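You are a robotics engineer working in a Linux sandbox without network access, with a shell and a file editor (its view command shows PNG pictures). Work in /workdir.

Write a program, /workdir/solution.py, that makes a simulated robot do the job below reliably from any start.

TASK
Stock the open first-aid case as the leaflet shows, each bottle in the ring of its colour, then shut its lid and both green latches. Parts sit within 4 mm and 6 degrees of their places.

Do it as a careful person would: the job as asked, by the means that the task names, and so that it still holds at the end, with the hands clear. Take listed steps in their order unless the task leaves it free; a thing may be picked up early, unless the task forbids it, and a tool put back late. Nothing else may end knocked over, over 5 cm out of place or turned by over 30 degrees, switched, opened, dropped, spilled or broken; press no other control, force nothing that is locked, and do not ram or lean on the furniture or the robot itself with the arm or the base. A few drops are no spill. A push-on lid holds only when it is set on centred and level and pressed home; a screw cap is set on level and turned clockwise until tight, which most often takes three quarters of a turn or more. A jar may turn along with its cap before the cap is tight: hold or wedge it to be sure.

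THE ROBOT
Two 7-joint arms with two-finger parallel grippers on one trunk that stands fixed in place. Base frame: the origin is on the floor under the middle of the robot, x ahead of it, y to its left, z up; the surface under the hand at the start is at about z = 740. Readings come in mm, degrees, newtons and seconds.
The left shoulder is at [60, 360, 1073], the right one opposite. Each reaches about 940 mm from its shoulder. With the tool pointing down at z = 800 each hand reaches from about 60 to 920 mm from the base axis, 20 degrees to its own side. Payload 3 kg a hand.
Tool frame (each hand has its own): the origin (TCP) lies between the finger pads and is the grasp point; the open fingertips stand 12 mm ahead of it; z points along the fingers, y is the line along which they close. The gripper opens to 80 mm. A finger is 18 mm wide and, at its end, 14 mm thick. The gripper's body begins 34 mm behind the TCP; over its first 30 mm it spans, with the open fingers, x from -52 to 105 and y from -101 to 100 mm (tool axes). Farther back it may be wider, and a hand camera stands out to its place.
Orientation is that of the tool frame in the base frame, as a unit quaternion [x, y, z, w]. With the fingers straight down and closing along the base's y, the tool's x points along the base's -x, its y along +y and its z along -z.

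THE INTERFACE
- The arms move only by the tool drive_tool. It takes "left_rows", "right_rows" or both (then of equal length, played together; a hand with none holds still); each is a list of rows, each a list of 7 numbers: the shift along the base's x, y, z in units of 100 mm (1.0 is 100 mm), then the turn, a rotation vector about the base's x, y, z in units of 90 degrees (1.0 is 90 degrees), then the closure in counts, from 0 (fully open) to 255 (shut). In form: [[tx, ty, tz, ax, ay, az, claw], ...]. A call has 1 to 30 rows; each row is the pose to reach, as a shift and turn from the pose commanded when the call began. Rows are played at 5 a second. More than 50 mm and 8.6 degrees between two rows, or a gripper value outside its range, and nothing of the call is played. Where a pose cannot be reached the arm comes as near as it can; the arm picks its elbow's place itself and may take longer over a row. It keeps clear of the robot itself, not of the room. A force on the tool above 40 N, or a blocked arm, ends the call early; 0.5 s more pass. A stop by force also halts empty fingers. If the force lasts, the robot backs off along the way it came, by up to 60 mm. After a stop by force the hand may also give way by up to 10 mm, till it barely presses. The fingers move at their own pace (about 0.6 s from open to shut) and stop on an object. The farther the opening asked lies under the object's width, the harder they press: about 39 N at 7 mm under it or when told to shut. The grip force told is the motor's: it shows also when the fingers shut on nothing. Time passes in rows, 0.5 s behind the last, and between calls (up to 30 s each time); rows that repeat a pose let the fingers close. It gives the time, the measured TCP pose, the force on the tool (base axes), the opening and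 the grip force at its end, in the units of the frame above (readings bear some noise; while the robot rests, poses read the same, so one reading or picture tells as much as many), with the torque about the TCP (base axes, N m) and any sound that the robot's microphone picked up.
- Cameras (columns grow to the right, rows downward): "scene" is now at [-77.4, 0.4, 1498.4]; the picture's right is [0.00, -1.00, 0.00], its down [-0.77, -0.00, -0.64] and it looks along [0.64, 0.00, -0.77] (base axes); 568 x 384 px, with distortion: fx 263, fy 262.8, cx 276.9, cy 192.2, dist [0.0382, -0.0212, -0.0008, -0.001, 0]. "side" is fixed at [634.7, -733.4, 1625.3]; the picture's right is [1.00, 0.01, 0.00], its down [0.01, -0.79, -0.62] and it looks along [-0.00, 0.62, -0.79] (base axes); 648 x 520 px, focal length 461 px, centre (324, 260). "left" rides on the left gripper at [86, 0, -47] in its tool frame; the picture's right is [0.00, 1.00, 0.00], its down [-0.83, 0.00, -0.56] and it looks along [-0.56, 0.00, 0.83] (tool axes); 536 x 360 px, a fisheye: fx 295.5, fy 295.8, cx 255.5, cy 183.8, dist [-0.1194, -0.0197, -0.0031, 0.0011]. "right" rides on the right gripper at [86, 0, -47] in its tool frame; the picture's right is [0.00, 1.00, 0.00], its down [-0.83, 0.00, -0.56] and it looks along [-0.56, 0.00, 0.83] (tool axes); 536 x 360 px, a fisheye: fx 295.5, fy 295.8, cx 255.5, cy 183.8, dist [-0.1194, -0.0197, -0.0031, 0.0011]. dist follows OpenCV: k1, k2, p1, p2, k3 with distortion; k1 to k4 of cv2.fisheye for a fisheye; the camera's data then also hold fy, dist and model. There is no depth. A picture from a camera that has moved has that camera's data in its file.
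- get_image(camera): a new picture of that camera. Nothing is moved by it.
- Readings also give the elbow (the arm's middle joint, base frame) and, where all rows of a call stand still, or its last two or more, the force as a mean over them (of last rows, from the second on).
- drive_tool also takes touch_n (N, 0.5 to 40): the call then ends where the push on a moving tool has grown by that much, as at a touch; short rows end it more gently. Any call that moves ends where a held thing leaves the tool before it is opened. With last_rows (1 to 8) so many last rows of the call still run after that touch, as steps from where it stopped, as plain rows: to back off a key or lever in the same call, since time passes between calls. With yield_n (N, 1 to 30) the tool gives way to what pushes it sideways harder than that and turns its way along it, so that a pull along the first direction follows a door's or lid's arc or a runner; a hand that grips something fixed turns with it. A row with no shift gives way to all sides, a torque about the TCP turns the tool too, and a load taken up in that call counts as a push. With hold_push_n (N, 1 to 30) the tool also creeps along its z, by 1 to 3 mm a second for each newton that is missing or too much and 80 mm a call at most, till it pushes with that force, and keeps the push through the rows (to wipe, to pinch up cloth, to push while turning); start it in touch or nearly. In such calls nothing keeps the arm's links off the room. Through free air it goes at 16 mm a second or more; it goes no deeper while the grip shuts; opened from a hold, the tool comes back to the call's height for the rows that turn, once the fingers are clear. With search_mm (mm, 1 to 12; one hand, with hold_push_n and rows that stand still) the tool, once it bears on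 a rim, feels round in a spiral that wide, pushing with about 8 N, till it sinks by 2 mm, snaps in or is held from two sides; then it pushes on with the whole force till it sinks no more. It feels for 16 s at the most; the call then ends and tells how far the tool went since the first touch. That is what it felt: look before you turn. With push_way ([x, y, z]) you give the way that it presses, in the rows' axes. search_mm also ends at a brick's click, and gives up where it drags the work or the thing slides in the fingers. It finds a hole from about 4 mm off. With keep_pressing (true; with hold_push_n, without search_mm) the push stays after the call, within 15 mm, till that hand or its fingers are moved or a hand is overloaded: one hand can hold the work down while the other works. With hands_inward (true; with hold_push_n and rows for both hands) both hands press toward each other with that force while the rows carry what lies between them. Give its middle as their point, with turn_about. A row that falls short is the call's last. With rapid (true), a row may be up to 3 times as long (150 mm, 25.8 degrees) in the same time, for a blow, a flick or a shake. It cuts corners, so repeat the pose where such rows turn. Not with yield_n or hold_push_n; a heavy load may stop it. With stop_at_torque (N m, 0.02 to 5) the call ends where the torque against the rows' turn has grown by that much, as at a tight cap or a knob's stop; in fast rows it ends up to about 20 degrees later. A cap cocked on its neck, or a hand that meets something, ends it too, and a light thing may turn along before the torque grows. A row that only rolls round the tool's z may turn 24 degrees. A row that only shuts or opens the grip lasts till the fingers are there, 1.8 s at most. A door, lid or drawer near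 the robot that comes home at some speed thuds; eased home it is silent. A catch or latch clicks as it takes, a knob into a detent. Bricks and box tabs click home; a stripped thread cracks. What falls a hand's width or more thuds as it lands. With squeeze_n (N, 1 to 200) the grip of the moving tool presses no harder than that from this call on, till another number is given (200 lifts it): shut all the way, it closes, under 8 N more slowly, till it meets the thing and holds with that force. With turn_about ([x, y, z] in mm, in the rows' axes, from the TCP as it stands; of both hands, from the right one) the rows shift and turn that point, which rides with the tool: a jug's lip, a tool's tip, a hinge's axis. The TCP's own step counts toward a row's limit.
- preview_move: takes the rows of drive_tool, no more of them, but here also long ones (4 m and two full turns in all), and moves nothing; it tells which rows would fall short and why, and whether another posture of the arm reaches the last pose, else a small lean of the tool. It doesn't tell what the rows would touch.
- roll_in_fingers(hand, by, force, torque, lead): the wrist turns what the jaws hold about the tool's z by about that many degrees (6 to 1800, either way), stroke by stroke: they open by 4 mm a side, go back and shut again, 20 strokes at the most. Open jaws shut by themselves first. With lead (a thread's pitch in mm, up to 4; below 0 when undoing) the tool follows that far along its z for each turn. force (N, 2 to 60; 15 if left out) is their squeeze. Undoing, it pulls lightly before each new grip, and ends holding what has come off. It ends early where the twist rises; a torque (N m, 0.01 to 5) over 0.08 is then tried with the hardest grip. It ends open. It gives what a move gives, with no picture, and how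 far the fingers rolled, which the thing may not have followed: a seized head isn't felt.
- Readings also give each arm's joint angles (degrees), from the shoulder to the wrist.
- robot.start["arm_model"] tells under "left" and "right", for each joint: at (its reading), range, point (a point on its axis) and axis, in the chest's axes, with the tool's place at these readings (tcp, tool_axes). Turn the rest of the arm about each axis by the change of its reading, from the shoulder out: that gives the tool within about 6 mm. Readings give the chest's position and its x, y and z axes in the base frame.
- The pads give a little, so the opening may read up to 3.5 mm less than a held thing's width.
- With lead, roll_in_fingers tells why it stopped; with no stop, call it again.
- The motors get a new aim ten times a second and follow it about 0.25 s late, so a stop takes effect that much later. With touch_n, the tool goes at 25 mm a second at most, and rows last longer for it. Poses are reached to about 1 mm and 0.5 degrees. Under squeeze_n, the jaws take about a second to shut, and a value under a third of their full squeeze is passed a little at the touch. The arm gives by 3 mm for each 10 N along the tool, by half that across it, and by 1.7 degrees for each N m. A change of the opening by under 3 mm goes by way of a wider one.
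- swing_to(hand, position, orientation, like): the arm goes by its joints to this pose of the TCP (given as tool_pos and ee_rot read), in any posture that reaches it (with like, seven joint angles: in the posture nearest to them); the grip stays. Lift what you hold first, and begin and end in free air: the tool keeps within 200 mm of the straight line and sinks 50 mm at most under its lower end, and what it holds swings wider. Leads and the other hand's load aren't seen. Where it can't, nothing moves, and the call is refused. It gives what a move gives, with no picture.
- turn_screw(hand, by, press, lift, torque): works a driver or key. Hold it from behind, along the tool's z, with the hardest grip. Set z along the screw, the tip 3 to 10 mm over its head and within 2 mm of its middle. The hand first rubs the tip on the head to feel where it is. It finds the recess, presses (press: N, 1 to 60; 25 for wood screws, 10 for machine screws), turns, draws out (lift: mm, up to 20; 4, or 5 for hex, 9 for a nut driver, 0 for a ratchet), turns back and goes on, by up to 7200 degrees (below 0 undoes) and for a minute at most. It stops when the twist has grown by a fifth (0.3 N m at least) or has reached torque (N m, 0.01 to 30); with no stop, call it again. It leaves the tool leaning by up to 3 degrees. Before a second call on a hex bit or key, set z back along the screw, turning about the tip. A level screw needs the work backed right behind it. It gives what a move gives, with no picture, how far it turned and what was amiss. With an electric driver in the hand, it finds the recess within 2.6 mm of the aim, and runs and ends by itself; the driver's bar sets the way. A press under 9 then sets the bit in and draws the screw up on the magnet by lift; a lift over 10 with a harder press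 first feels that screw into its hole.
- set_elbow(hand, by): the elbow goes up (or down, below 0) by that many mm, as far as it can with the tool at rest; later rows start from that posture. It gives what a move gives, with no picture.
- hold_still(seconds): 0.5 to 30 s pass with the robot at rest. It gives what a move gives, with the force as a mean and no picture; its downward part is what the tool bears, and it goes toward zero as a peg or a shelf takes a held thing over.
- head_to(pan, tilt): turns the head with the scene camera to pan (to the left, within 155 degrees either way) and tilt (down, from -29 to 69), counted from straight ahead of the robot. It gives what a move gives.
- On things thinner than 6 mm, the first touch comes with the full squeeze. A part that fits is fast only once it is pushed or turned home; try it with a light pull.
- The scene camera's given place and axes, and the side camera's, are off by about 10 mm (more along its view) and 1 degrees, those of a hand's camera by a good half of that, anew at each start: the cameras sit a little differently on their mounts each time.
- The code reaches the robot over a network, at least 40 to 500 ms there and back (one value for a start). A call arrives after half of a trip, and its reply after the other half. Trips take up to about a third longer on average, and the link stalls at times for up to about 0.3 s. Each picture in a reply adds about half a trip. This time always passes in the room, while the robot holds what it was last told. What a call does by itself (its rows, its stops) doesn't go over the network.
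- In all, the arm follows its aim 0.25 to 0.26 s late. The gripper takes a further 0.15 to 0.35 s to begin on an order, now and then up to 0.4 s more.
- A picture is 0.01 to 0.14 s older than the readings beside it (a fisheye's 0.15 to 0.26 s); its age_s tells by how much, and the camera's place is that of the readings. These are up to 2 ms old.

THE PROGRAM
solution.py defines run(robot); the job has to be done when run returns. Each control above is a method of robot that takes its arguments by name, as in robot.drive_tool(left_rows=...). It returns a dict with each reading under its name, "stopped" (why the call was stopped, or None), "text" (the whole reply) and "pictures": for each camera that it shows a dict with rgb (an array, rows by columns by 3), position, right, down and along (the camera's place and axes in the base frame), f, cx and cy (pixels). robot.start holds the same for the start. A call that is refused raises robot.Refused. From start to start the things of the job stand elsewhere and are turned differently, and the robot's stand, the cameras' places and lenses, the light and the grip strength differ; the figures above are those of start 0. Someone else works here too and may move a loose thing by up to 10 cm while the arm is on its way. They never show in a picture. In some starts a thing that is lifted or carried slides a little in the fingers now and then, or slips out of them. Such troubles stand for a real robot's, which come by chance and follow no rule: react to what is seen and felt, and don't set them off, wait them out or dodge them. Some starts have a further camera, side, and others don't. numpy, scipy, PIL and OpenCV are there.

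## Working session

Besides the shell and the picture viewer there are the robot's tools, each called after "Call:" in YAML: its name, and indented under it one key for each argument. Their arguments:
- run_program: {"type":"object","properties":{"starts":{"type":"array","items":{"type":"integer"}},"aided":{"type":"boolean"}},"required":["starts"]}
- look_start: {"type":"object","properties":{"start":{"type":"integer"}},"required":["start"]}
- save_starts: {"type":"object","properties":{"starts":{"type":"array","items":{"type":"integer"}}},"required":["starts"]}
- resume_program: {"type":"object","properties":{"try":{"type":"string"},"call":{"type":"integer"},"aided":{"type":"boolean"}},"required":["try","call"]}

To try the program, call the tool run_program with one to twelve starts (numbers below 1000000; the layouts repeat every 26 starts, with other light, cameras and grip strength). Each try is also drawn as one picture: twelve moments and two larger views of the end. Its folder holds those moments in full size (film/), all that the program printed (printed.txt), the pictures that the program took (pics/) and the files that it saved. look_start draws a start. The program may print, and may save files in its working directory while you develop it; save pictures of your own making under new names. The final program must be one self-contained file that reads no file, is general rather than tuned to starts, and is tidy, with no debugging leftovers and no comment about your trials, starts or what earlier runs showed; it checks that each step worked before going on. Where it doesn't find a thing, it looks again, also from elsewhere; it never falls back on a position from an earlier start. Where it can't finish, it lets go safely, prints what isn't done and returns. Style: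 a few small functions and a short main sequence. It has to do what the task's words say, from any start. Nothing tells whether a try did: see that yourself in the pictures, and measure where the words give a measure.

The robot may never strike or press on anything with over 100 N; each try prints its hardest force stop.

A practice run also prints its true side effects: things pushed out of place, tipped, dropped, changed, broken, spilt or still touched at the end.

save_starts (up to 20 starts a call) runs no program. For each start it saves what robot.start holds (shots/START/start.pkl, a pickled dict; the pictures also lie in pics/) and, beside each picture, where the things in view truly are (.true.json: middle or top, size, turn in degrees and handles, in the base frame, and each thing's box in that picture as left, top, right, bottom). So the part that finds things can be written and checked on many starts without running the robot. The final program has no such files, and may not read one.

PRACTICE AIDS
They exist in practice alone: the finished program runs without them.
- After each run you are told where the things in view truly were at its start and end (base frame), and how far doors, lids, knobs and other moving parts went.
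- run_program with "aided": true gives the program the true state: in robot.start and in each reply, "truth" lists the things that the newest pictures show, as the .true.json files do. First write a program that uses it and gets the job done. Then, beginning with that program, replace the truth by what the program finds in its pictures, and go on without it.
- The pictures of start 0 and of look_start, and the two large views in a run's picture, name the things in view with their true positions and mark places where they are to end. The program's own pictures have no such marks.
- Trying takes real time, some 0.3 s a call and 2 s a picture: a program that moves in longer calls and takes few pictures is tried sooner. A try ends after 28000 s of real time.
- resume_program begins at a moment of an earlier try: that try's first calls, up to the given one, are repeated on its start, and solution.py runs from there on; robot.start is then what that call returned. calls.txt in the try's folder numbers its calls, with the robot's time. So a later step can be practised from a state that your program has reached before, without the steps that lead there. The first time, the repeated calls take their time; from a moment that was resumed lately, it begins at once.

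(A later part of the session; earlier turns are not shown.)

Call:
run_program:
  starts: [13,14,15,16,17,18,19,20,21,22,23,24]
  aided: true

```text
start 13: the program ran to its end; ended at 91 s after 61 calls; force stops 0; side effects: none; picture: runs/010_start13/film.png
truly, at the start (base frame, mm): first-aid case middle [417.0, -21.0, 780.0], turned 160.0 degrees; low divider middle [667.0, 240.0, 767.0], turned -95.0 degrees; tall divider middle [717.0, 236.0, 780.0], turned -95.0 degrees; chest syrup carton middle [561.0, 432.0, 760.0], turned -53.0 degrees; blue wipes pack middle [733.0, 447.0, 754.0], turned 163.0 degrees; spirit bottle middle [837.0, -521.0, 798.0], turned -41.0 degrees; lotion bottle middle [651.0, -493.0, 789.0], turned 13.0 degrees; saline bottle middle [695.0, -312.0, 788.0], turned -24.0 degrees; iodine bottle middle [382.0, -353.0, 784.0], turned 180.0 degrees; bottle carrier middle [731.0, -43.0, 784.0], turned -89.0 degrees; sleeved gauze bandage middle [523.0, -287.0, 754.0], turned -179.0 degrees; sleeved gauze bandage middle [604.0, -330.0, 754.0], turned -156.0 degrees; pink strapping roll middle [423.0, -225.0, 752.0], turned 51.0 degrees; pink strapping roll middle [761.0, -271.0, 752.0], turned -85.0 degrees; blue strapping roll middle [661.0, -229.0, 752.0], turned 173.0 degrees; blue strapping roll middle [764.0, -539.0, 752.0], turned 7.0 degrees
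truly, at the end (base frame, mm): first-aid case middle [417.0, -21.0, 780.0], turned 160.0 degrees; low divider middle [667.0, 240.0, 767.0], turned -95.0 degrees; tall divider middle [717.0, 236.0, 780.0], turned -95.0 degrees; chest syrup carton middle [561.0, 432.0, 760.0], turned -53.0 degrees; blue wipes pack middle [733.0, 447.0, 754.0], turned 163.0 degrees; spirit bottle middle [837.0, -521.0, 798.0], turned -41.0 degrees; lotion bottle middle [651.0, -493.0, 789.0], turned 13.0 degrees; saline bottle middle [695.0, -312.0, 788.0], turned -24.0 degrees; iodine bottle middle [382.0, -353.0, 784.0], turned 180.0 degrees; bottle carrier middle [731.0, -43.0, 784.0], turned -89.0 degrees; sleeved gauze bandage middle [523.0, -287.0, 754.0], turned -179.0 degrees; sleeved gauze bandage middle [604.0, -330.0, 754.0], turned -156.0 degrees; pink strapping roll middle [423.0, -225.0, 752.0], turned 51.0 degrees; pink strapping roll middle [761.0, -271.0, 752.0], turned -85.0 degrees; blue strapping roll middle [661.0, -229.0, 752.0], turned 173.0 degrees; blue strapping roll middle [764.0, -539.0, 752.0], turned 7.0 degrees

start 14: the program ran to its end; ended at 77 s after 55 calls; force stops 0; side effects: none; picture: runs/010_start14/film.png
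truly, at the start (base frame, mm): first-aid case middle [672.0, -56.0, 780.0], turned 69.0 degrees; low divider middle [687.0, 222.0, 767.0], turned -87.0 degrees; tall divider middle [737.0, 225.0, 780.0], turned -87.0 degrees; chest syrup carton middle [520.0, 409.0, 760.0], turned 155.0 degrees; blue wipes pack middle [735.0, 389.0, 754.0], turned -18.0 degrees; spirit bottle middle [530.0, -419.0, 798.0], turned -42.0 degrees; lotion bottle middle [765.0, -470.0, 789.0], turned -36.0 degrees; saline bottle middle [527.0, -506.0, 788.0], turned 85.0 degrees; iodine bottle middle [366.0, -536.0, 784.0], turned 11.0 degrees; bottle carrier middle [807.0, -331.0, 784.0], turned -177.0 degrees; sleeved gauze bandage middle [467.0, -326.0, 754.0], turned 178.0 degrees; sleeved gauze bandage middle [536.0, -309.0, 754.0], turned 178.0 degrees; pink strapping roll middle [405.0, -144.0, 752.0], turned -156.0 degrees; pink strapping roll middle [691.0, -274.0, 752.0], turned -110.0 degrees; blue strapping roll middle [620.0, -348.0, 752.0], turned 24.0 degrees; blue strapping roll middle [298.0, -396.0, 752.0], turned -170.0 degrees
truly, at the end (base frame, mm): first-aid case middle [672.0, -56.0, 780.0], turned 69.0 degrees; low divider middle [687.0, 222.0, 767.0], turned -87.0 degrees; tall divider middle [737.0, 225.0, 780.0], turned -87.0 degrees; chest syrup carton middle [520.0, 409.0, 760.0], turned 155.0 degrees; blue wipes pack middle [735.0, 389.0, 754.0], turned -18.0 degrees; spirit bottle middle [530.0, -419.0, 798.0], turned -42.0 degrees; lotion bottle middle [765.0, -470.0, 789.0], turned -36.0 degrees; saline bottle middle [527.0, -506.0, 788.0], turned 85.0 degrees; iodine bottle middle [366.0, -536.0, 784.0], turned 11.0 degrees; bottle carrier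 middle [807.0, -331.0, 784.0], turned -177.0 degrees; sleeved gauze bandage middle [467.0, -326.0, 754.0], turned 178.0 degrees; sleeved gauze bandage middle [536.0, -309.0, 754.0], turned 178.0 degrees; pink strapping roll middle [405.0, -144.0, 752.0], turned -156.0 degrees; pink strapping roll middle [691.0, -274.0, 752.0], turned -110.0 degrees; blue strapping roll middle [620.0, -348.0, 752.0], turned 24.0 degrees; blue strapping roll middle [298.0, -396.0, 752.0], turned -170.0 degrees
none [ 703.35161455  -24.64838545 1077.69368318]
none [ 703.35161455  -87.35161455 1077.69368318]

start 15: the program ran to its end; ended at 77 s after 55 calls; force stops 0; side effects: none; picture: runs/010_start15/film.png
truly, at the start (base frame, mm): first-aid case middle [668.0, 53.0, 780.0], turned 175.0 degrees; low divider middle [664.0, 259.0, 767.0], turned -72.0 degrees; tall divider middle [711.0, 274.0, 780.0], turned -72.0 degrees; chest syrup carton middle [370.0, 497.0, 760.0], turned -65.0 degrees; blue wipes pack middle [711.0, 426.0, 754.0], turned 71.0 degrees; spirit bottle middle [458.0, -466.0, 798.0], turned 106.0 degrees; lotion bottle middle [441.0, -315.0, 789.0], turned 174.0 degrees; saline bottle middle [632.0, -248.0, 788.0], turned -172.0 degrees; iodine bottle middle [685.0, -407.0, 784.0], turned -37.0 degrees; bottle carrier middle [761.0, -172.0, 784.0], turned -157.0 degrees; sleeved gauze bandage middle [407.0, -190.0, 754.0], turned -177.0 degrees; sleeved gauze bandage middle [533.0, -127.0, 754.0], turned -158.0 degrees; pink strapping roll middle [435.0, 41.0, 752.0], turned -173.0 degrees; pink strapping roll middle [575.0, -335.0, 752.0], turned 177.0 degrees; blue strapping roll middle [312.0, -286.0, 752.0], turned 33.0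 degrees; blue strapping roll middle [524.0, -399.0, 752.0], turned -23.0 degrees
truly, at the end (base frame, mm): first-aid case middle [668.0, 53.0, 780.0], turned 175.0 degrees; low divider middle [664.0, 259.0, 767.0], turned -72.0 degrees; tall divider middle [711.0, 274.0, 780.0], turned -72.0 degrees; chest syrup carton middle [370.0, 497.0, 760.0], turned -65.0 degrees; blue wipes pack middle [711.0, 426.0, 754.0], turned 71.0 degrees; spirit bottle middle [458.0, -466.0, 798.0], turned 106.0 degrees; lotion bottle middle [441.0, -315.0, 789.0], turned 174.0 degrees; saline bottle middle [632.0, -248.0, 788.0], turned -172.0 degrees; iodine bottle middle [685.0, -407.0, 784.0], turned -37.0 degrees; bottle carrier middle [761.0, -172.0, 784.0], turned -157.0 degrees; sleeved gauze bandage middle [407.0, -190.0, 754.0], turned -177.0 degrees; sleeved gauze bandage middle [533.0, -127.0, 754.0], turned -158.0 degrees; pink strapping roll middle [435.0, 41.0, 752.0], turned -173.0 degrees; pink strapping roll middle [575.0, -335.0, 752.0], turned 177.0 degrees; blue strapping roll middle [312.0, -286.0, 752.0], turned 33.0 degrees; blue strapping roll middle [524.0, -399.0, 752.0], turned -23.0 degrees
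none [ 699.35161455   84.35161455 1077.69368318]
none [ 699.35161455   21.64838545 1077.69368318]

start 16: the program ran to its end; ended at 69 s after 55 calls; force stops 0; side effects: none; picture: runs/010_start16/film.png
truly, at the start (base frame, mm): first-aid case middle [604.0, -36.0, 780.0], turned -90.0 degrees; low divider middle [738.0, 128.0, 767.0], turned -104.0 degrees; tall divider middle [787.0, 116.0, 780.0], turned -104.0 degrees; chest syrup carton middle [531.0, 394.0, 760.0], turned -87.0 degrees; blue wipes pack middle [650.0, 290.0, 754.0], turned 58.0 degrees; spirit bottle middle [737.0, -355.0, 798.0], turned 79.0 degrees; lotion bottle middle [378.0, -241.0, 789.0], turned 8.0 degrees; saline bottle middle [753.0, -236.0, 788.0], turned -111.0 degrees; iodine bottle middle [493.0, -474.0, 784.0], turned -138.0 degrees; bottle carrier middle [926.0, -136.0, 784.0], turned -138.0 degrees; sleeved gauze bandage middle [532.0, -301.0, 754.0], turned -179.0 degrees; sleeved gauze bandage middle [634.0, -342.0, 754.0], turned 145.0 degrees; pink strapping roll middle [694.0, -548.0, 752.0], turned 69.0 degrees; pink strapping roll middle [894.0, -397.0, 752.0], turned 32.0 degrees; blue strapping roll middle [568.0, -471.0, 752.0], turned -175.0 degrees; blue strapping roll middle [827.0, -392.0, 752.0], turned -131.0 degrees
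truly, at the end (base frame, mm): first-aid case middle [604.0, -36.0, 780.0], turned -90.0 degrees; low divider middle [738.0, 128.0, 767.0], turned -104.0 degrees; tall divider middle [787.0, 116.0, 780.0], turned -104.0 degrees; chest syrup carton middle [531.0, 394.0, 760.0], turned -87.0 degrees; blue wipes pack middle [650.0, 290.0, 754.0], turned 58.0 degrees; spirit bottle middle [737.0, -355.0, 798.0], turned 79.0 degrees; lotion bottle middle [378.0, -241.0, 789.0], turned 8.0 degrees; saline bottle middle [753.0, -236.0, 788.0], turned -111.0 degrees; iodine bottle middle [493.0, -474.0, 784.0], turned -138.0 degrees; bottle carrier middle [926.0, -136.0, 784.0], turned -138.0 degrees; sleeved gauze bandage middle [532.0, -301.0, 754.0], turned -179.0 degrees; sleeved gauze bandage middle [634.0, -342.0, 754.0], turned 145.0 degrees; pink strapping roll middle [694.0, -548.0, 752.0], turned 69.0 degrees; pink strapping roll middle [894.0, -397.0, 752.0], turned 32.0 degrees; blue strapping roll middle [568.0, -471.0, 752.0], turned -175.0 degrees; blue strapping roll middle [827.0, -392.0, 752.0], turned -131.0 degrees
none [ 635.35161455   -4.64838545 1077.69368318]
none [ 635.35161455  -67.35161455 1077.69368318]

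start 17: the program ran to its end; ended at 78 s after 59 calls; force stops 0; side effects: none; picture: runs/010_start17/film.png
truly, at the start (base frame, mm): first-aid case middle [615.0, 116.0, 780.0], turned -89.0 degrees; low divider middle [695.0, 354.0, 767.0], turned -88.0 degrees; tall divider middle [745.0, 356.0, 780.0], turned -88.0 degrees; chest syrup carton middle [644.0, 496.0, 760.0], turned 84.0 degrees; blue wipes pack middle [674.0, 610.0, 754.0], turned -124.0 degrees; spirit bottle middle [653.0, -280.0, 798.0], turned 173.0 degrees; lotion bottle middle [791.0, -228.0, 789.0], turned 69.0 degrees; saline bottle middle [682.0, -80.0, 788.0], turned -67.0 degrees; iodine bottle middle [524.0, -320.0, 784.0], turned 78.0 degrees; bottle carrier middle [863.0, -6.0, 784.0], turned -173.0 degrees; sleeved gauze bandage middle [473.0, -59.0, 754.0], turned 170.0 degrees; sleeved gauze bandage middle [556.0, -146.0, 754.0], turned -166.0 degrees; pink strapping roll middle [369.0, -254.0, 752.0], turned -70.0 degrees; pink strapping roll middle [359.0, -186.0, 752.0], turned -124.0 degrees; blue strapping roll middle [481.0, -215.0, 752.0], turned -72.0 degrees; blue strapping roll middle [348.0, -13.0, 752.0], turned 41.0 degrees
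truly, at the end (base frame, mm): first-aid case middle [615.0, 116.0, 780.0], turned -89.0 degrees; low divider middle [695.0, 354.0, 767.0], turned -88.0 degrees; tall divider middle [745.0, 356.0, 780.0], turned -88.0 degrees; chest syrup carton middle [644.0, 496.0, 760.0], turned 84.0 degrees; blue wipes pack middle [674.0, 610.0, 754.0], turned -124.0 degrees; spirit bottle middle [653.0, -280.0, 798.0], turned 173.0 degrees; lotion bottle middle [791.0, -228.0, 789.0], turned 69.0 degrees; saline bottle middle [682.0, -80.0, 788.0], turned -67.0 degrees; iodine bottle middle [524.0, -320.0, 784.0], turned 78.0 degrees; bottle carrier middle [863.0, -6.0, 784.0], turned -173.0 degrees; sleeved gauze bandage middle [473.0, -59.0, 754.0], turned 170.0 degrees; sleeved gauze bandage middle [556.0, -146.0, 754.0], turned -166.0 degrees; pink strapping roll middle [369.0, -254.0, 752.0], turned -70.0 degrees; pink strapping roll middle [359.0, -186.0, 752.0], turned -124.0 degrees; blue strapping roll middle [481.0, -215.0, 752.0], turned -72.0 degrees; blue strapping roll middle [348.0, -13.0, 752.0], turned 41.0 degrees
none [ 646.35161455  147.35161455 1077.69368318]

start 18: the program ran to its end; ended at 71 s after 55 calls; force stops 0; side effects: none; picture: runs/010_start18/film.png
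truly, at the start (base frame, mm): first-aid case middle [658.0, 59.0, 780.0], turned 8.0 degrees; low divider middle [790.0, 262.0, 767.0], turned -72.0 degrees; tall divider middle [837.0, 277.0, 780.0], turned -72.0 degrees; chest syrup carton middle [769.0, 549.0, 760.0], turned -78.0 degrees; blue wipes pack middle [563.0, 479.0, 754.0], turned -4.0 degrees; spirit bottle middle [784.0, -327.0, 798.0], turned 116.0 degrees; lotion bottle middle [607.0, -396.0, 789.0], turned -99.0 degrees; saline bottle middle [740.0, -92.0, 788.0], turned 136.0 degrees; iodine bottle middle [900.0, 29.0, 784.0], turned -60.0 degrees; bottle carrier middle [902.0, -185.0, 784.0], turned -161.0 degrees; sleeved gauze bandage middle [604.0, -189.0, 754.0], turned 173.0 degrees; sleeved gauze bandage middle [691.0, -242.0, 754.0], turned -171.0 degrees; pink strapping roll middle [804.0, -417.0, 752.0], turned 82.0 degrees; pink strapping roll middle [923.0, -373.0, 752.0], turned 96.0 degrees; blue strapping roll middle [776.0, -243.0, 752.0], turned -19.0 degrees; blue strapping roll middle [508.0, -238.0, 752.0], turned -73.0 degrees
truly, at the end (base frame, mm): first-aid case middle [658.0, 59.0, 780.0], turned 8.0 degrees; low divider middle [790.0, 262.0, 767.0], turned -72.0 degrees; tall divider middle [837.0, 277.0, 780.0], turned -72.0 degrees; chest syrup carton middle [769.0, 549.0, 760.0], turned -78.0 degrees; blue wipes pack middle [563.0, 479.0, 754.0], turned -4.0 degrees; spirit bottle middle [784.0, -327.0, 798.0], turned 116.0 degrees; lotion bottle middle [607.0, -396.0, 789.0], turned -99.0 degrees; saline bottle middle [740.0, -92.0, 788.0], turned 136.0 degrees; iodine bottle middle [900.0, 29.0, 784.0], turned -60.0 degrees; bottle carrier middle [902.0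, -185.0, 784.0], turned -161.0 degrees; sleeved gauze bandage middle [604.0, -189.0, 754.0], turned 173.0 degrees; sleeved gauze bandage middle [691.0, -242.0, 754.0], turned -171.0 degrees; pink strapping roll middle [804.0, -417.0, 752.0], turned 82.0 degrees; pink strapping roll middle [923.0, -373.0, 752.0], turned 96.0 degrees; blue strapping roll middle [776.0, -243.0, 752.0], turned -19.0 degrees; blue strapping roll middle [508.0, -238.0, 752.0], turned -73.0 degrees
none [ 689.35161455   90.35161455 1077.69368318]
none [ 689.35161455   27.64838545 1077.69368318]

start 19: the program ran to its end; ended at 75 s after 58 calls; force stops 0; side effects: none; picture: runs/010_start19/film.png
truly, at the start (base frame, mm): first-aid case middle [547.0, 23.0, 780.0], turned 17.0 degrees; low divider middle [727.0, 256.0, 767.0], turned -105.0 degrees; tall divider middle [775.0, 243.0, 780.0], turned -105.0 degrees; chest syrup carton middle [605.0, 451.0, 760.0], turned -66.0 degrees; blue wipes pack middle [779.0, 457.0, 754.0], turned 146.0 degrees; spirit bottle middle [897.0, -374.0, 798.0], turned -161.0 degrees; lotion bottle middle [718.0, -363.0, 789.0], turned -57.0 degrees; saline bottle middle [375.0, -185.0, 788.0], turned -177.0 degrees; iodine bottle middle [614.0, -491.0, 784.0], turned -162.0 degrees; bottle carrier middle [884.0, -169.0, 784.0], turned -101.0 degrees; sleeved gauze bandage middle [519.0, -277.0, 754.0], turned -173.0 degrees; sleeved gauze bandage middle [581.0, -276.0, 754.0], turned 171.0 degrees; pink strapping roll middle [356.0, -395.0, 752.0], turned 52.0 degrees; pink strapping roll middle [715.0, -477.0, 752.0], turned 158.0 degrees; blue strapping roll middle [697.0, -262.0, 752.0], turned 163.0 degrees; blue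 strapping roll middle [805.0, -332.0, 752.0], turned -94.0 degrees
truly, at the end (base frame, mm): first-aid case middle [547.0, 23.0, 780.0], turned 17.0 degrees; low divider middle [727.0, 256.0, 767.0], turned -105.0 degrees; tall divider middle [775.0, 243.0, 780.0], turned -105.0 degrees; chest syrup carton middle [605.0, 451.0, 760.0], turned -66.0 degrees; blue wipes pack middle [779.0, 457.0, 754.0], turned 146.0 degrees; spirit bottle middle [897.0, -374.0, 798.0], turned -161.0 degrees; lotion bottle middle [718.0, -363.0, 789.0], turned -57.0 degrees; saline bottle middle [375.0, -185.0, 788.0], turned -177.0 degrees; iodine bottle middle [614.0, -491.0, 784.0], turned -162.0 degrees; bottle carrier middle [884.0, -169.0, 784.0], turned -101.0 degrees; sleeved gauze bandage middle [519.0, -277.0, 754.0], turned -173.0 degrees; sleeved gauze bandage middle [581.0, -276.0, 754.0], turned 171.0 degrees; pink strapping roll middle [356.0, -395.0, 752.0], turned 52.0 degrees; pink strapping roll middle [715.0, -477.0, 752.0], turned 158.0 degrees; blue strapping roll middle [697.0, -262.0, 752.0], turned 163.0 degrees; blue strapping roll middle [805.0, -332.0, 752.0], turned -94.0 degrees
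none [ 578.35161455   54.35161455 1077.69368318]

start 20: the program ran to its end; ended at 76 s after 61 calls; force stops 0; side effects: none; picture: runs/010_start20/film.png
truly, at the start (base frame, mm): first-aid case middle [444.0, -16.0, 780.0], turned -2.0 degrees; low divider middle [697.0, 136.0, 767.0], turned -88.0 degrees; tall divider middle [747.0, 137.0, 780.0], turned -88.0 degrees; chest syrup carton middle [472.0, 377.0, 760.0], turned -102.0 degrees; blue wipes pack middle [703.0, 357.0, 754.0], turned 54.0 degrees; spirit bottle middle [730.0, -80.0, 798.0], turned 137.0 degrees; lotion bottle middle [340.0, -519.0, 789.0], turned -144.0 degrees; saline bottle middle [528.0, -412.0, 788.0], turned -149.0 degrees; iodine bottle middle [685.0, -359.0, 784.0], turned -33.0 degrees; bottle carrier middle [756.0, -199.0, 784.0], turned 110.0 degrees; sleeved gauze bandage middle [511.0, -202.0, 754.0], turned 170.0 degrees; sleeved gauze bandage middle [615.0, -308.0, 754.0], turned 175.0 degrees; pink strapping roll middle [378.0, -154.0, 752.0], turned -43.0 degrees; pink strapping roll middle [702.0, -527.0, 752.0], turned 162.0 degrees; blue strapping roll middle [588.0, -182.0, 752.0], turned 74.0 degrees; blue strapping roll middle [579.0, -483.0, 752.0], turned 62.0 degrees
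truly, at the end (base frame, mm): first-aid case middle [444.0, -16.0, 780.0], turned -2.0 degrees; low divider middle [697.0, 136.0, 767.0], turned -88.0 degrees; tall divider middle [747.0, 137.0, 780.0], turned -88.0 degrees; chest syrup carton middle [472.0, 377.0, 760.0], turned -102.0 degrees; blue wipes pack middle [703.0, 357.0, 754.0], turned 54.0 degrees; spirit bottle middle [730.0, -80.0, 798.0], turned 137.0 degrees; lotion bottle middle [340.0, -519.0, 789.0], turned -144.0 degrees; saline bottle middle [528.0, -412.0, 788.0], turned -149.0 degrees; iodine bottle middle [685.0, -359.0, 784.0], turned -33.0 degrees; bottle carrier middle [756.0, -199.0, 784.0], turned 110.0 degrees; sleeved gauze bandage middle [511.0, -202.0, 754.0], turned 170.0 degrees; sleeved gauze bandage middle [615.0, -308.0, 754.0], turned 175.0 degrees; pink strapping roll middle [378.0, -154.0, 752.0], turned -43.0 degrees; pink strapping roll middle [702.0, -527.0, 752.0], turned 162.0 degrees; blue strapping roll middle [588.0, -182.0, 752.0], turned 74.0 degrees; blue strapping roll middle [579.0, -483.0, 752.0], turned 62.0 degrees

start 21: the program ran to its end; ended at 74 s after 55 calls; force stops 0; side effects: none; picture: runs/010_start21/film.png
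truly, at the start (base frame, mm): first-aid case middle [588.0, -68.0, 780.0], turned -97.0 degrees; low divider middle [733.0, 267.0, 767.0], turned -77.0 degrees; tall divider middle [782.0, 279.0, 780.0], turned -77.0 degrees; chest syrup carton middle [628.0, 440.0, 760.0], turned 140.0 degrees; blue wipes pack middle [788.0, 436.0, 754.0], turned -46.0 degrees; spirit bottle middle [386.0, -144.0, 798.0], turned 51.0 degrees; lotion bottle middle [695.0, -494.0, 789.0], turned 81.0 degrees; saline bottle middle [891.0, -449.0, 788.0], turned 8.0 degrees; iodine bottle middle [706.0, -331.0, 784.0], turned 116.0 degrees; bottle carrier middle [870.0, -9.0, 784.0], turned 91.0 degrees; sleeved gauze bandage middle [452.0, -295.0, 754.0], turned -144.0 degrees; sleeved gauze bandage middle [576.0, -306.0, 754.0], turned 173.0 degrees; pink strapping roll middle [619.0, -444.0, 752.0], turned 67.0 degrees; pink strapping roll middle [473.0, -478.0, 752.0], turned -123.0 degrees; blue strapping roll middle [617.0, -518.0, 752.0], turned 153.0 degrees; blue strapping roll middle [813.0, -382.0, 752.0], turned 97.0 degrees
truly, at the end (base frame, mm): first-aid case middle [588.0, -68.0, 780.0], turned -97.0 degrees; low divider middle [733.0, 267.0, 767.0], turned -77.0 degrees; tall divider middle [782.0, 279.0, 780.0], turned -77.0 degrees; chest syrup carton middle [628.0, 440.0, 760.0], turned 140.0 degrees; blue wipes pack middle [788.0, 436.0, 754.0], turned -46.0 degrees; spirit bottle middle [386.0, -144.0, 798.0], turned 51.0 degrees; lotion bottle middle [695.0, -494.0, 789.0], turned 81.0 degrees; saline bottle middle [891.0, -449.0, 788.0], turned 8.0 degrees; iodine bottle middle [706.0, -331.0, 784.0], turned 116.0 degrees; bottle carrier middle [870.0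, -9.0, 784.0], turned 91.0 degrees; sleeved gauze bandage middle [452.0, -295.0, 754.0], turned -144.0 degrees; sleeved gauze bandage middle [576.0, -306.0, 754.0], turned 173.0 degrees; pink strapping roll middle [619.0, -444.0, 752.0], turned 67.0 degrees; pink strapping roll middle [473.0, -478.0, 752.0], turned -123.0 degrees; blue strapping roll middle [617.0, -518.0, 752.0], turned 153.0 degrees; blue strapping roll middle [813.0, -382.0, 752.0], turned 97.0 degrees
none [ 619.35161455  -36.64838545 1077.69368318]
none [ 619.35161455  -99.35161455 1077.69368318]

start 22: the program ran to its end; ended at 87 s after 58 calls; force stops 0; side effects: none; picture: runs/010_start22/film.png
truly, at the start (base frame, mm): first-aid case middle [549.0, -69.0, 780.0], turned 97.0 degrees; low divider middle [716.0, 178.0, 767.0], turned -80.0 degrees; tall divider middle [765.0, 187.0, 780.0], turned -80.0 degrees; chest syrup carton middle [496.0, 391.0, 760.0], turned -179.0 degrees; blue wipes pack middle [729.0, 348.0, 754.0], turned -87.0 degrees; spirit bottle middle [330.0, -438.0, 798.0], turned -122.0 degrees; lotion bottle middle [548.0, -411.0, 789.0], turned 15.0 degrees; saline bottle middle [627.0, -271.0, 788.0], turned 18.0 degrees; iodine bottle middle [959.0, -400.0, 784.0], turned -23.0 degrees; bottle carrier middle [742.0, -278.0, 784.0], turned -8.0 degrees; sleeved gauze bandage middle [480.0, -321.0, 754.0], turned 175.0 degrees; sleeved gauze bandage middle [573.0, -295.0, 754.0], turned 179.0 degrees; pink strapping roll middle [394.0, -339.0, 752.0], turned 28.0 degrees; pink strapping roll middle [797.0, -453.0, 752.0], turned 134.0 degrees; blue strapping roll middle [469.0, -426.0, 752.0], turned 15.0 degrees; blue strapping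 roll middle [660.0, -505.0, 752.0], turned 43.0 degrees
truly, at the end (base frame, mm): first-aid case middle [549.0, -69.0, 780.0], turned 97.0 degrees; low divider middle [716.0, 178.0, 767.0], turned -80.0 degrees; tall divider middle [765.0, 187.0, 780.0], turned -80.0 degrees; chest syrup carton middle [496.0, 391.0, 760.0], turned -179.0 degrees; blue wipes pack middle [729.0, 348.0, 754.0], turned -87.0 degrees; spirit bottle middle [330.0, -438.0, 798.0], turned -122.0 degrees; lotion bottle middle [548.0, -411.0, 789.0], turned 15.0 degrees; saline bottle middle [627.0, -271.0, 788.0], turned 18.0 degrees; iodine bottle middle [959.0, -400.0, 784.0], turned -23.0 degrees; bottle carrier middle [742.0, -278.0, 784.0], turned -8.0 degrees; sleeved gauze bandage middle [480.0, -321.0, 754.0], turned 175.0 degrees; sleeved gauze bandage middle [573.0, -295.0, 754.0], turned 179.0 degrees; pink strapping roll middle [394.0, -339.0, 752.0], turned 28.0 degrees; pink strapping roll middle [797.0, -453.0, 752.0], turned 134.0 degrees; blue strapping roll middle [469.0, -426.0, 752.0], turned 15.0 degrees; blue strapping roll middle [660.0, -505.0, 752.0], turned 43.0 degrees
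none [ 580.35161455 -100.35161455 1077.69368318]

start 23: the program ran to its end; ended at 71 s after 56 calls; force stops 0; side effects: none; picture: runs/010_start23/film.png
truly, at the start (base frame, mm): first-aid case middle [687.0, 62.0, 780.0], turned 0.0 degrees; low divider middle [785.0, 352.0, 767.0], turned -74.0 degrees; tall divider middle [833.0, 366.0, 780.0], turned -74.0 degrees; chest syrup carton middle [645.0, 489.0, 760.0], turned 29.0 degrees; blue wipes pack middle [793.0, 545.0, 754.0], turned -64.0 degrees; spirit bottle middle [714.0, -272.0, 798.0], turned -16.0 degrees; lotion bottle middle [848.0, -424.0, 789.0], turned -33.0 degrees; saline bottle middle [422.0, -323.0, 788.0], turned -15.0 degrees; iodine bottle middle [758.0, -339.0, 784.0], turned 119.0 degrees; bottle carrier middle [867.0, -196.0, 784.0], turned -33.0 degrees; sleeved gauze bandage middle [570.0, -215.0, 754.0], turned -178.0 degrees; sleeved gauze bandage middle [664.0, -129.0, 754.0], turned -168.0 degrees; pink strapping roll middle [440.0, -189.0, 752.0], turned 97.0 degrees; pink strapping roll middle [670.0, -349.0, 752.0], turned 8.0 degrees; blue strapping roll middle [753.0, -437.0, 752.0], turned 161.0 degrees; blue strapping roll middle [837.0, -336.0, 752.0], turned -12.0 degrees
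truly, at the end (base frame, mm): first-aid case middle [687.0, 62.0, 780.0], turned 0.0 degrees; low divider middle [785.0, 352.0, 767.0], turned -74.0 degrees; tall divider middle [833.0, 366.0, 780.0], turned -74.0 degrees; chest syrup carton middle [645.0, 489.0, 760.0], turned 29.0 degrees; blue wipes pack middle [793.0, 545.0, 754.0], turned -64.0 degrees; spirit bottle middle [714.0, -272.0, 798.0], turned -16.0 degrees; lotion bottle middle [848.0, -424.0, 789.0], turned -33.0 degrees; saline bottle middle [422.0, -323.0, 788.0], turned -15.0 degrees; iodine bottle middle [758.0, -339.0, 784.0], turned 119.0 degrees; bottle carrier middle [867.0, -196.0, 784.0], turned -33.0 degrees; sleeved gauze bandage middle [570.0, -215.0, 754.0], turned -178.0 degrees; sleeved gauze bandage middle [664.0, -129.0, 754.0], turned -168.0 degrees; pink strapping roll middle [440.0, -189.0, 752.0], turned 97.0 degrees; pink strapping roll middle [670.0, -349.0, 752.0], turned 8.0 degrees; blue strapping roll middle [753.0, -437.0, 752.0], turned 161.0 degrees; blue strapping roll middle [837.0, -336.0, 752.0], turned -12.0 degrees
none [ 718.35161455   93.35161455 1077.69368318]
none [ 718.35161455   30.64838545 1077.69368318]

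start 24: the program ran to its end; ended at 73 s after 55 calls; force stops 0; side effects: none; picture: runs/010_start24/film.png
truly, at the start (base frame, mm): first-aid case middle [638.0, 84.0, 780.0], turned 22.0 degrees; low divider middle [765.0, 315.0, 767.0], turned -90.0 degrees; tall divider middle [815.0, 315.0, 780.0], turned -90.0 degrees; chest syrup carton middle [605.0, 544.0, 760.0], turned -115.0 degrees; blue wipes pack middle [752.0, 477.0, 754.0], turned 161.0 degrees; spirit bottle middle [596.0, -354.0, 798.0], turned -170.0 degrees; lotion bottle middle [352.0, -265.0, 789.0], turned 137.0 degrees; saline bottle middle [895.0, 102.0, 788.0], turned 51.0 degrees; iodine bottle middle [788.0, -259.0, 784.0], turned 11.0 degrees; bottle carrier middle [878.0, -134.0, 784.0], turned -5.0 degrees; sleeved gauze bandage middle [452.0, -130.0, 754.0], turned -165.0 degrees; sleeved gauze bandage middle [613.0, -212.0, 754.0], turned 160.0 degrees; pink strapping roll middle [845.0, -346.0, 752.0], turned 67.0 degrees; pink strapping roll middle [627.0, -429.0, 752.0], turned 123.0 degrees; blue strapping roll middle [697.0, -161.0, 752.0], turned -123.0 degrees; blue strapping roll middle [503.0, -290.0, 752.0], turned 129.0 degrees
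truly, at the end (base frame, mm): first-aid case middle [638.0, 84.0, 780.0], turned 22.0 degrees; low divider middle [765.0, 315.0, 767.0], turned -90.0 degrees; tall divider middle [815.0, 315.0, 780.0], turned -90.0 degrees; chest syrup carton middle [605.0, 544.0, 760.0], turned -115.0 degrees; blue wipes pack middle [752.0, 477.0, 754.0], turned 161.0 degrees; spirit bottle middle [596.0, -354.0, 798.0], turned -170.0 degrees; lotion bottle middle [352.0, -265.0, 789.0], turned 137.0 degrees; saline bottle middle [895.0, 102.0, 788.0], turned 51.0 degrees; iodine bottle middle [788.0, -259.0, 784.0], turned 11.0 degrees; bottle carrier middle [878.0, -134.0, 784.0], turned -5.0 degrees; sleeved gauze bandage middle [452.0, -130.0, 754.0], turned -165.0 degrees; sleeved gauze bandage middle [613.0, -212.0, 754.0], turned 160.0 degrees; pink strapping roll middle [845.0, -346.0, 752.0], turned 67.0 degrees; pink strapping roll middle [627.0, -429.0, 752.0], turned 123.0 degrees; blue strapping roll middle [697.0, -161.0, 752.0], turned -123.0 degrees; blue strapping roll middle [503.0, -290.0, 752.0], turned 129.0 degrees
none [ 669.35161455  115.35161455 1077.69368318]
none [ 669.35161455   52.64838545 1077.69368318]
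```

Call:
run_program:
  starts: [25,26]
  aided: true

```text
start 25: the program ran to its end; ended at 66 s after 55 calls; force stops 0; side effects: none; picture: runs/011_start25/film.png
truly, at the start (base frame, mm): first-aid case middle [632.0, -63.0, 780.0], turned -179.0 degrees; low divider middle [729.0, 186.0, 767.0], turned -91.0 degrees; tall divider middle [779.0, 185.0, 780.0], turned -91.0 degrees; chest syrup carton middle [481.0, 358.0, 760.0], turned -87.0 degrees; blue wipes pack middle [697.0, 422.0, 754.0], turned 24.0 degrees; spirit bottle middle [767.0, -419.0, 798.0], turned 78.0 degrees; lotion bottle middle [846.0, -470.0, 789.0], turned 56.0 degrees; saline bottle middle [657.0, -463.0, 788.0], turned 113.0 degrees; iodine bottle middle [592.0, -478.0, 784.0], turned -51.0 degrees; bottle carrier middle [880.0, -176.0, 784.0], turned 3.0 degrees; sleeved gauze bandage middle [497.0, -320.0, 754.0], turned 168.0 degrees; sleeved gauze bandage middle [569.0, -314.0, 754.0], turned -173.0 degrees; pink strapping roll middle [364.0, -193.0, 752.0], turned 172.0 degrees; pink strapping roll middle [345.0, -321.0, 752.0], turned -26.0 degrees; blue strapping roll middle [676.0, -296.0, 752.0], turned 59.0 degrees; blue strapping roll middle [323.0, -435.0, 752.0], turned 164.0 degrees
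truly, at the end (base frame, mm): first-aid case middle [632.0, -63.0, 780.0], turned -179.0 degrees; low divider middle [729.0, 186.0, 767.0], turned -91.0 degrees; tall divider middle [779.0, 185.0, 780.0], turned -91.0 degrees; chest syrup carton middle [481.0, 358.0, 760.0], turned -87.0 degrees; blue wipes pack middle [697.0, 422.0, 754.0], turned 24.0 degrees; spirit bottle middle [767.0, -419.0, 798.0], turned 78.0 degrees; lotion bottle middle [846.0, -470.0, 789.0], turned 56.0 degrees; saline bottle middle [657.0, -463.0, 788.0], turned 113.0 degrees; iodine bottle middle [592.0, -478.0, 784.0], turned -51.0 degrees; bottle carrier middle [880.0, -176.0, 784.0], turned 3.0 degrees; sleeved gauze bandage middle [497.0, -320.0, 754.0], turned 168.0 degrees; sleeved gauze bandage middle [569.0, -314.0, 754.0], turned -173.0 degrees; pink strapping roll middle [364.0, -193.0, 752.0], turned 172.0 degrees; pink strapping roll middle [345.0, -321.0, 752.0], turned -26.0 degrees; blue strapping roll middle [676.0, -296.0, 752.0], turned 59.0 degrees; blue strapping roll middle [323.0, -435.0, 752.0], turned 164.0 degrees
none [ 663.35161455  -31.64838545 1077.69368318]
none [ 663.35161455  -94.35161455 1077.69368318]

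start 26: the program ran to its end; ended at 83 s after 61 calls; force stops 0; side effects: none; picture: runs/011_start26/film.png
truly, at the start (base frame, mm): first-aid case middle [509.0, 0.0, 780.0], turned 138.0 degrees; low divider middle [721.0, 187.0, 767.0], turned -92.0 degrees; tall divider middle [771.0, 186.0, 780.0], turned -92.0 degrees; chest syrup carton middle [387.0, 412.0, 760.0], turned 52.0 degrees; blue wipes pack middle [632.0, 489.0, 754.0], turned -157.0 degrees; spirit bottle middle [651.0, -289.0, 798.0], turned 60.0 degrees; lotion bottle middle [634.0, -381.0, 789.0], turned -168.0 degrees; saline bottle middle [688.0, -203.0, 788.0], turned 80.0 degrees; iodine bottle middle [900.0, -403.0, 784.0], turned -116.0 degrees; bottle carrier middle [791.0, -221.0, 784.0], turned 178.0 degrees; sleeved gauze bandage middle [490.0, -244.0, 754.0], turned -157.0 degrees; sleeved gauze bandage middle [568.0, -275.0, 754.0], turned 176.0 degrees; pink strapping roll middle [794.0, -404.0, 752.0], turned -74.0 degrees; pink strapping roll middle [724.0, -452.0, 752.0], turned -52.0 degrees; blue strapping roll middle [430.0, -505.0, 752.0], turned 118.0 degrees; blue strapping roll middle [340.0, -251.0, 752.0], turned 149.0 degrees
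truly, at the end (base frame, mm): first-aid case middle [509.0, 0.0, 780.0], turned 138.0 degrees; low divider middle [721.0, 187.0, 767.0], turned -92.0 degrees; tall divider middle [771.0, 186.0, 780.0], turned -92.0 degrees; chest syrup carton middle [387.0, 412.0, 760.0], turned 52.0 degrees; blue wipes pack middle [632.0, 489.0, 754.0], turned -157.0 degrees; spirit bottle middle [651.0, -289.0, 798.0], turned 60.0 degrees; lotion bottle middle [634.0, -381.0, 789.0], turned -168.0 degrees; saline bottle middle [688.0, -203.0, 788.0], turned 80.0 degrees; iodine bottle middle [900.0, -403.0, 784.0], turned -116.0 degrees; bottle carrier middle [791.0, -221.0, 784.0], turned 178.0 degrees; sleeved gauze bandage middle [490.0, -244.0, 754.0], turned -157.0 degrees; sleeved gauze bandage middle [568.0, -275.0, 754.0], turned 176.0 degrees; pink strapping roll middle [794.0, -404.0, 752.0], turned -74.0 degrees; pink strapping roll middle [724.0, -452.0, 752.0], turned -52.0 degrees; blue strapping roll middle [430.0, -505.0, 752.0], turned 118.0 degrees; blue strapping roll middle [340.0, -251.0, 752.0], turned 149.0 degrees
```

```bash
cd /workdir; mkdir -p data; for s in $(seq 0 26); do cp $(ls -d runs/*_start$s | tail -1)/pics.pkl data/$s.pkl; done; du -sh data runs; df -h . | tail -1
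```

```text
269M	data
622M	runs
/dev/vda        252G  2.5G   79G   3% /
```

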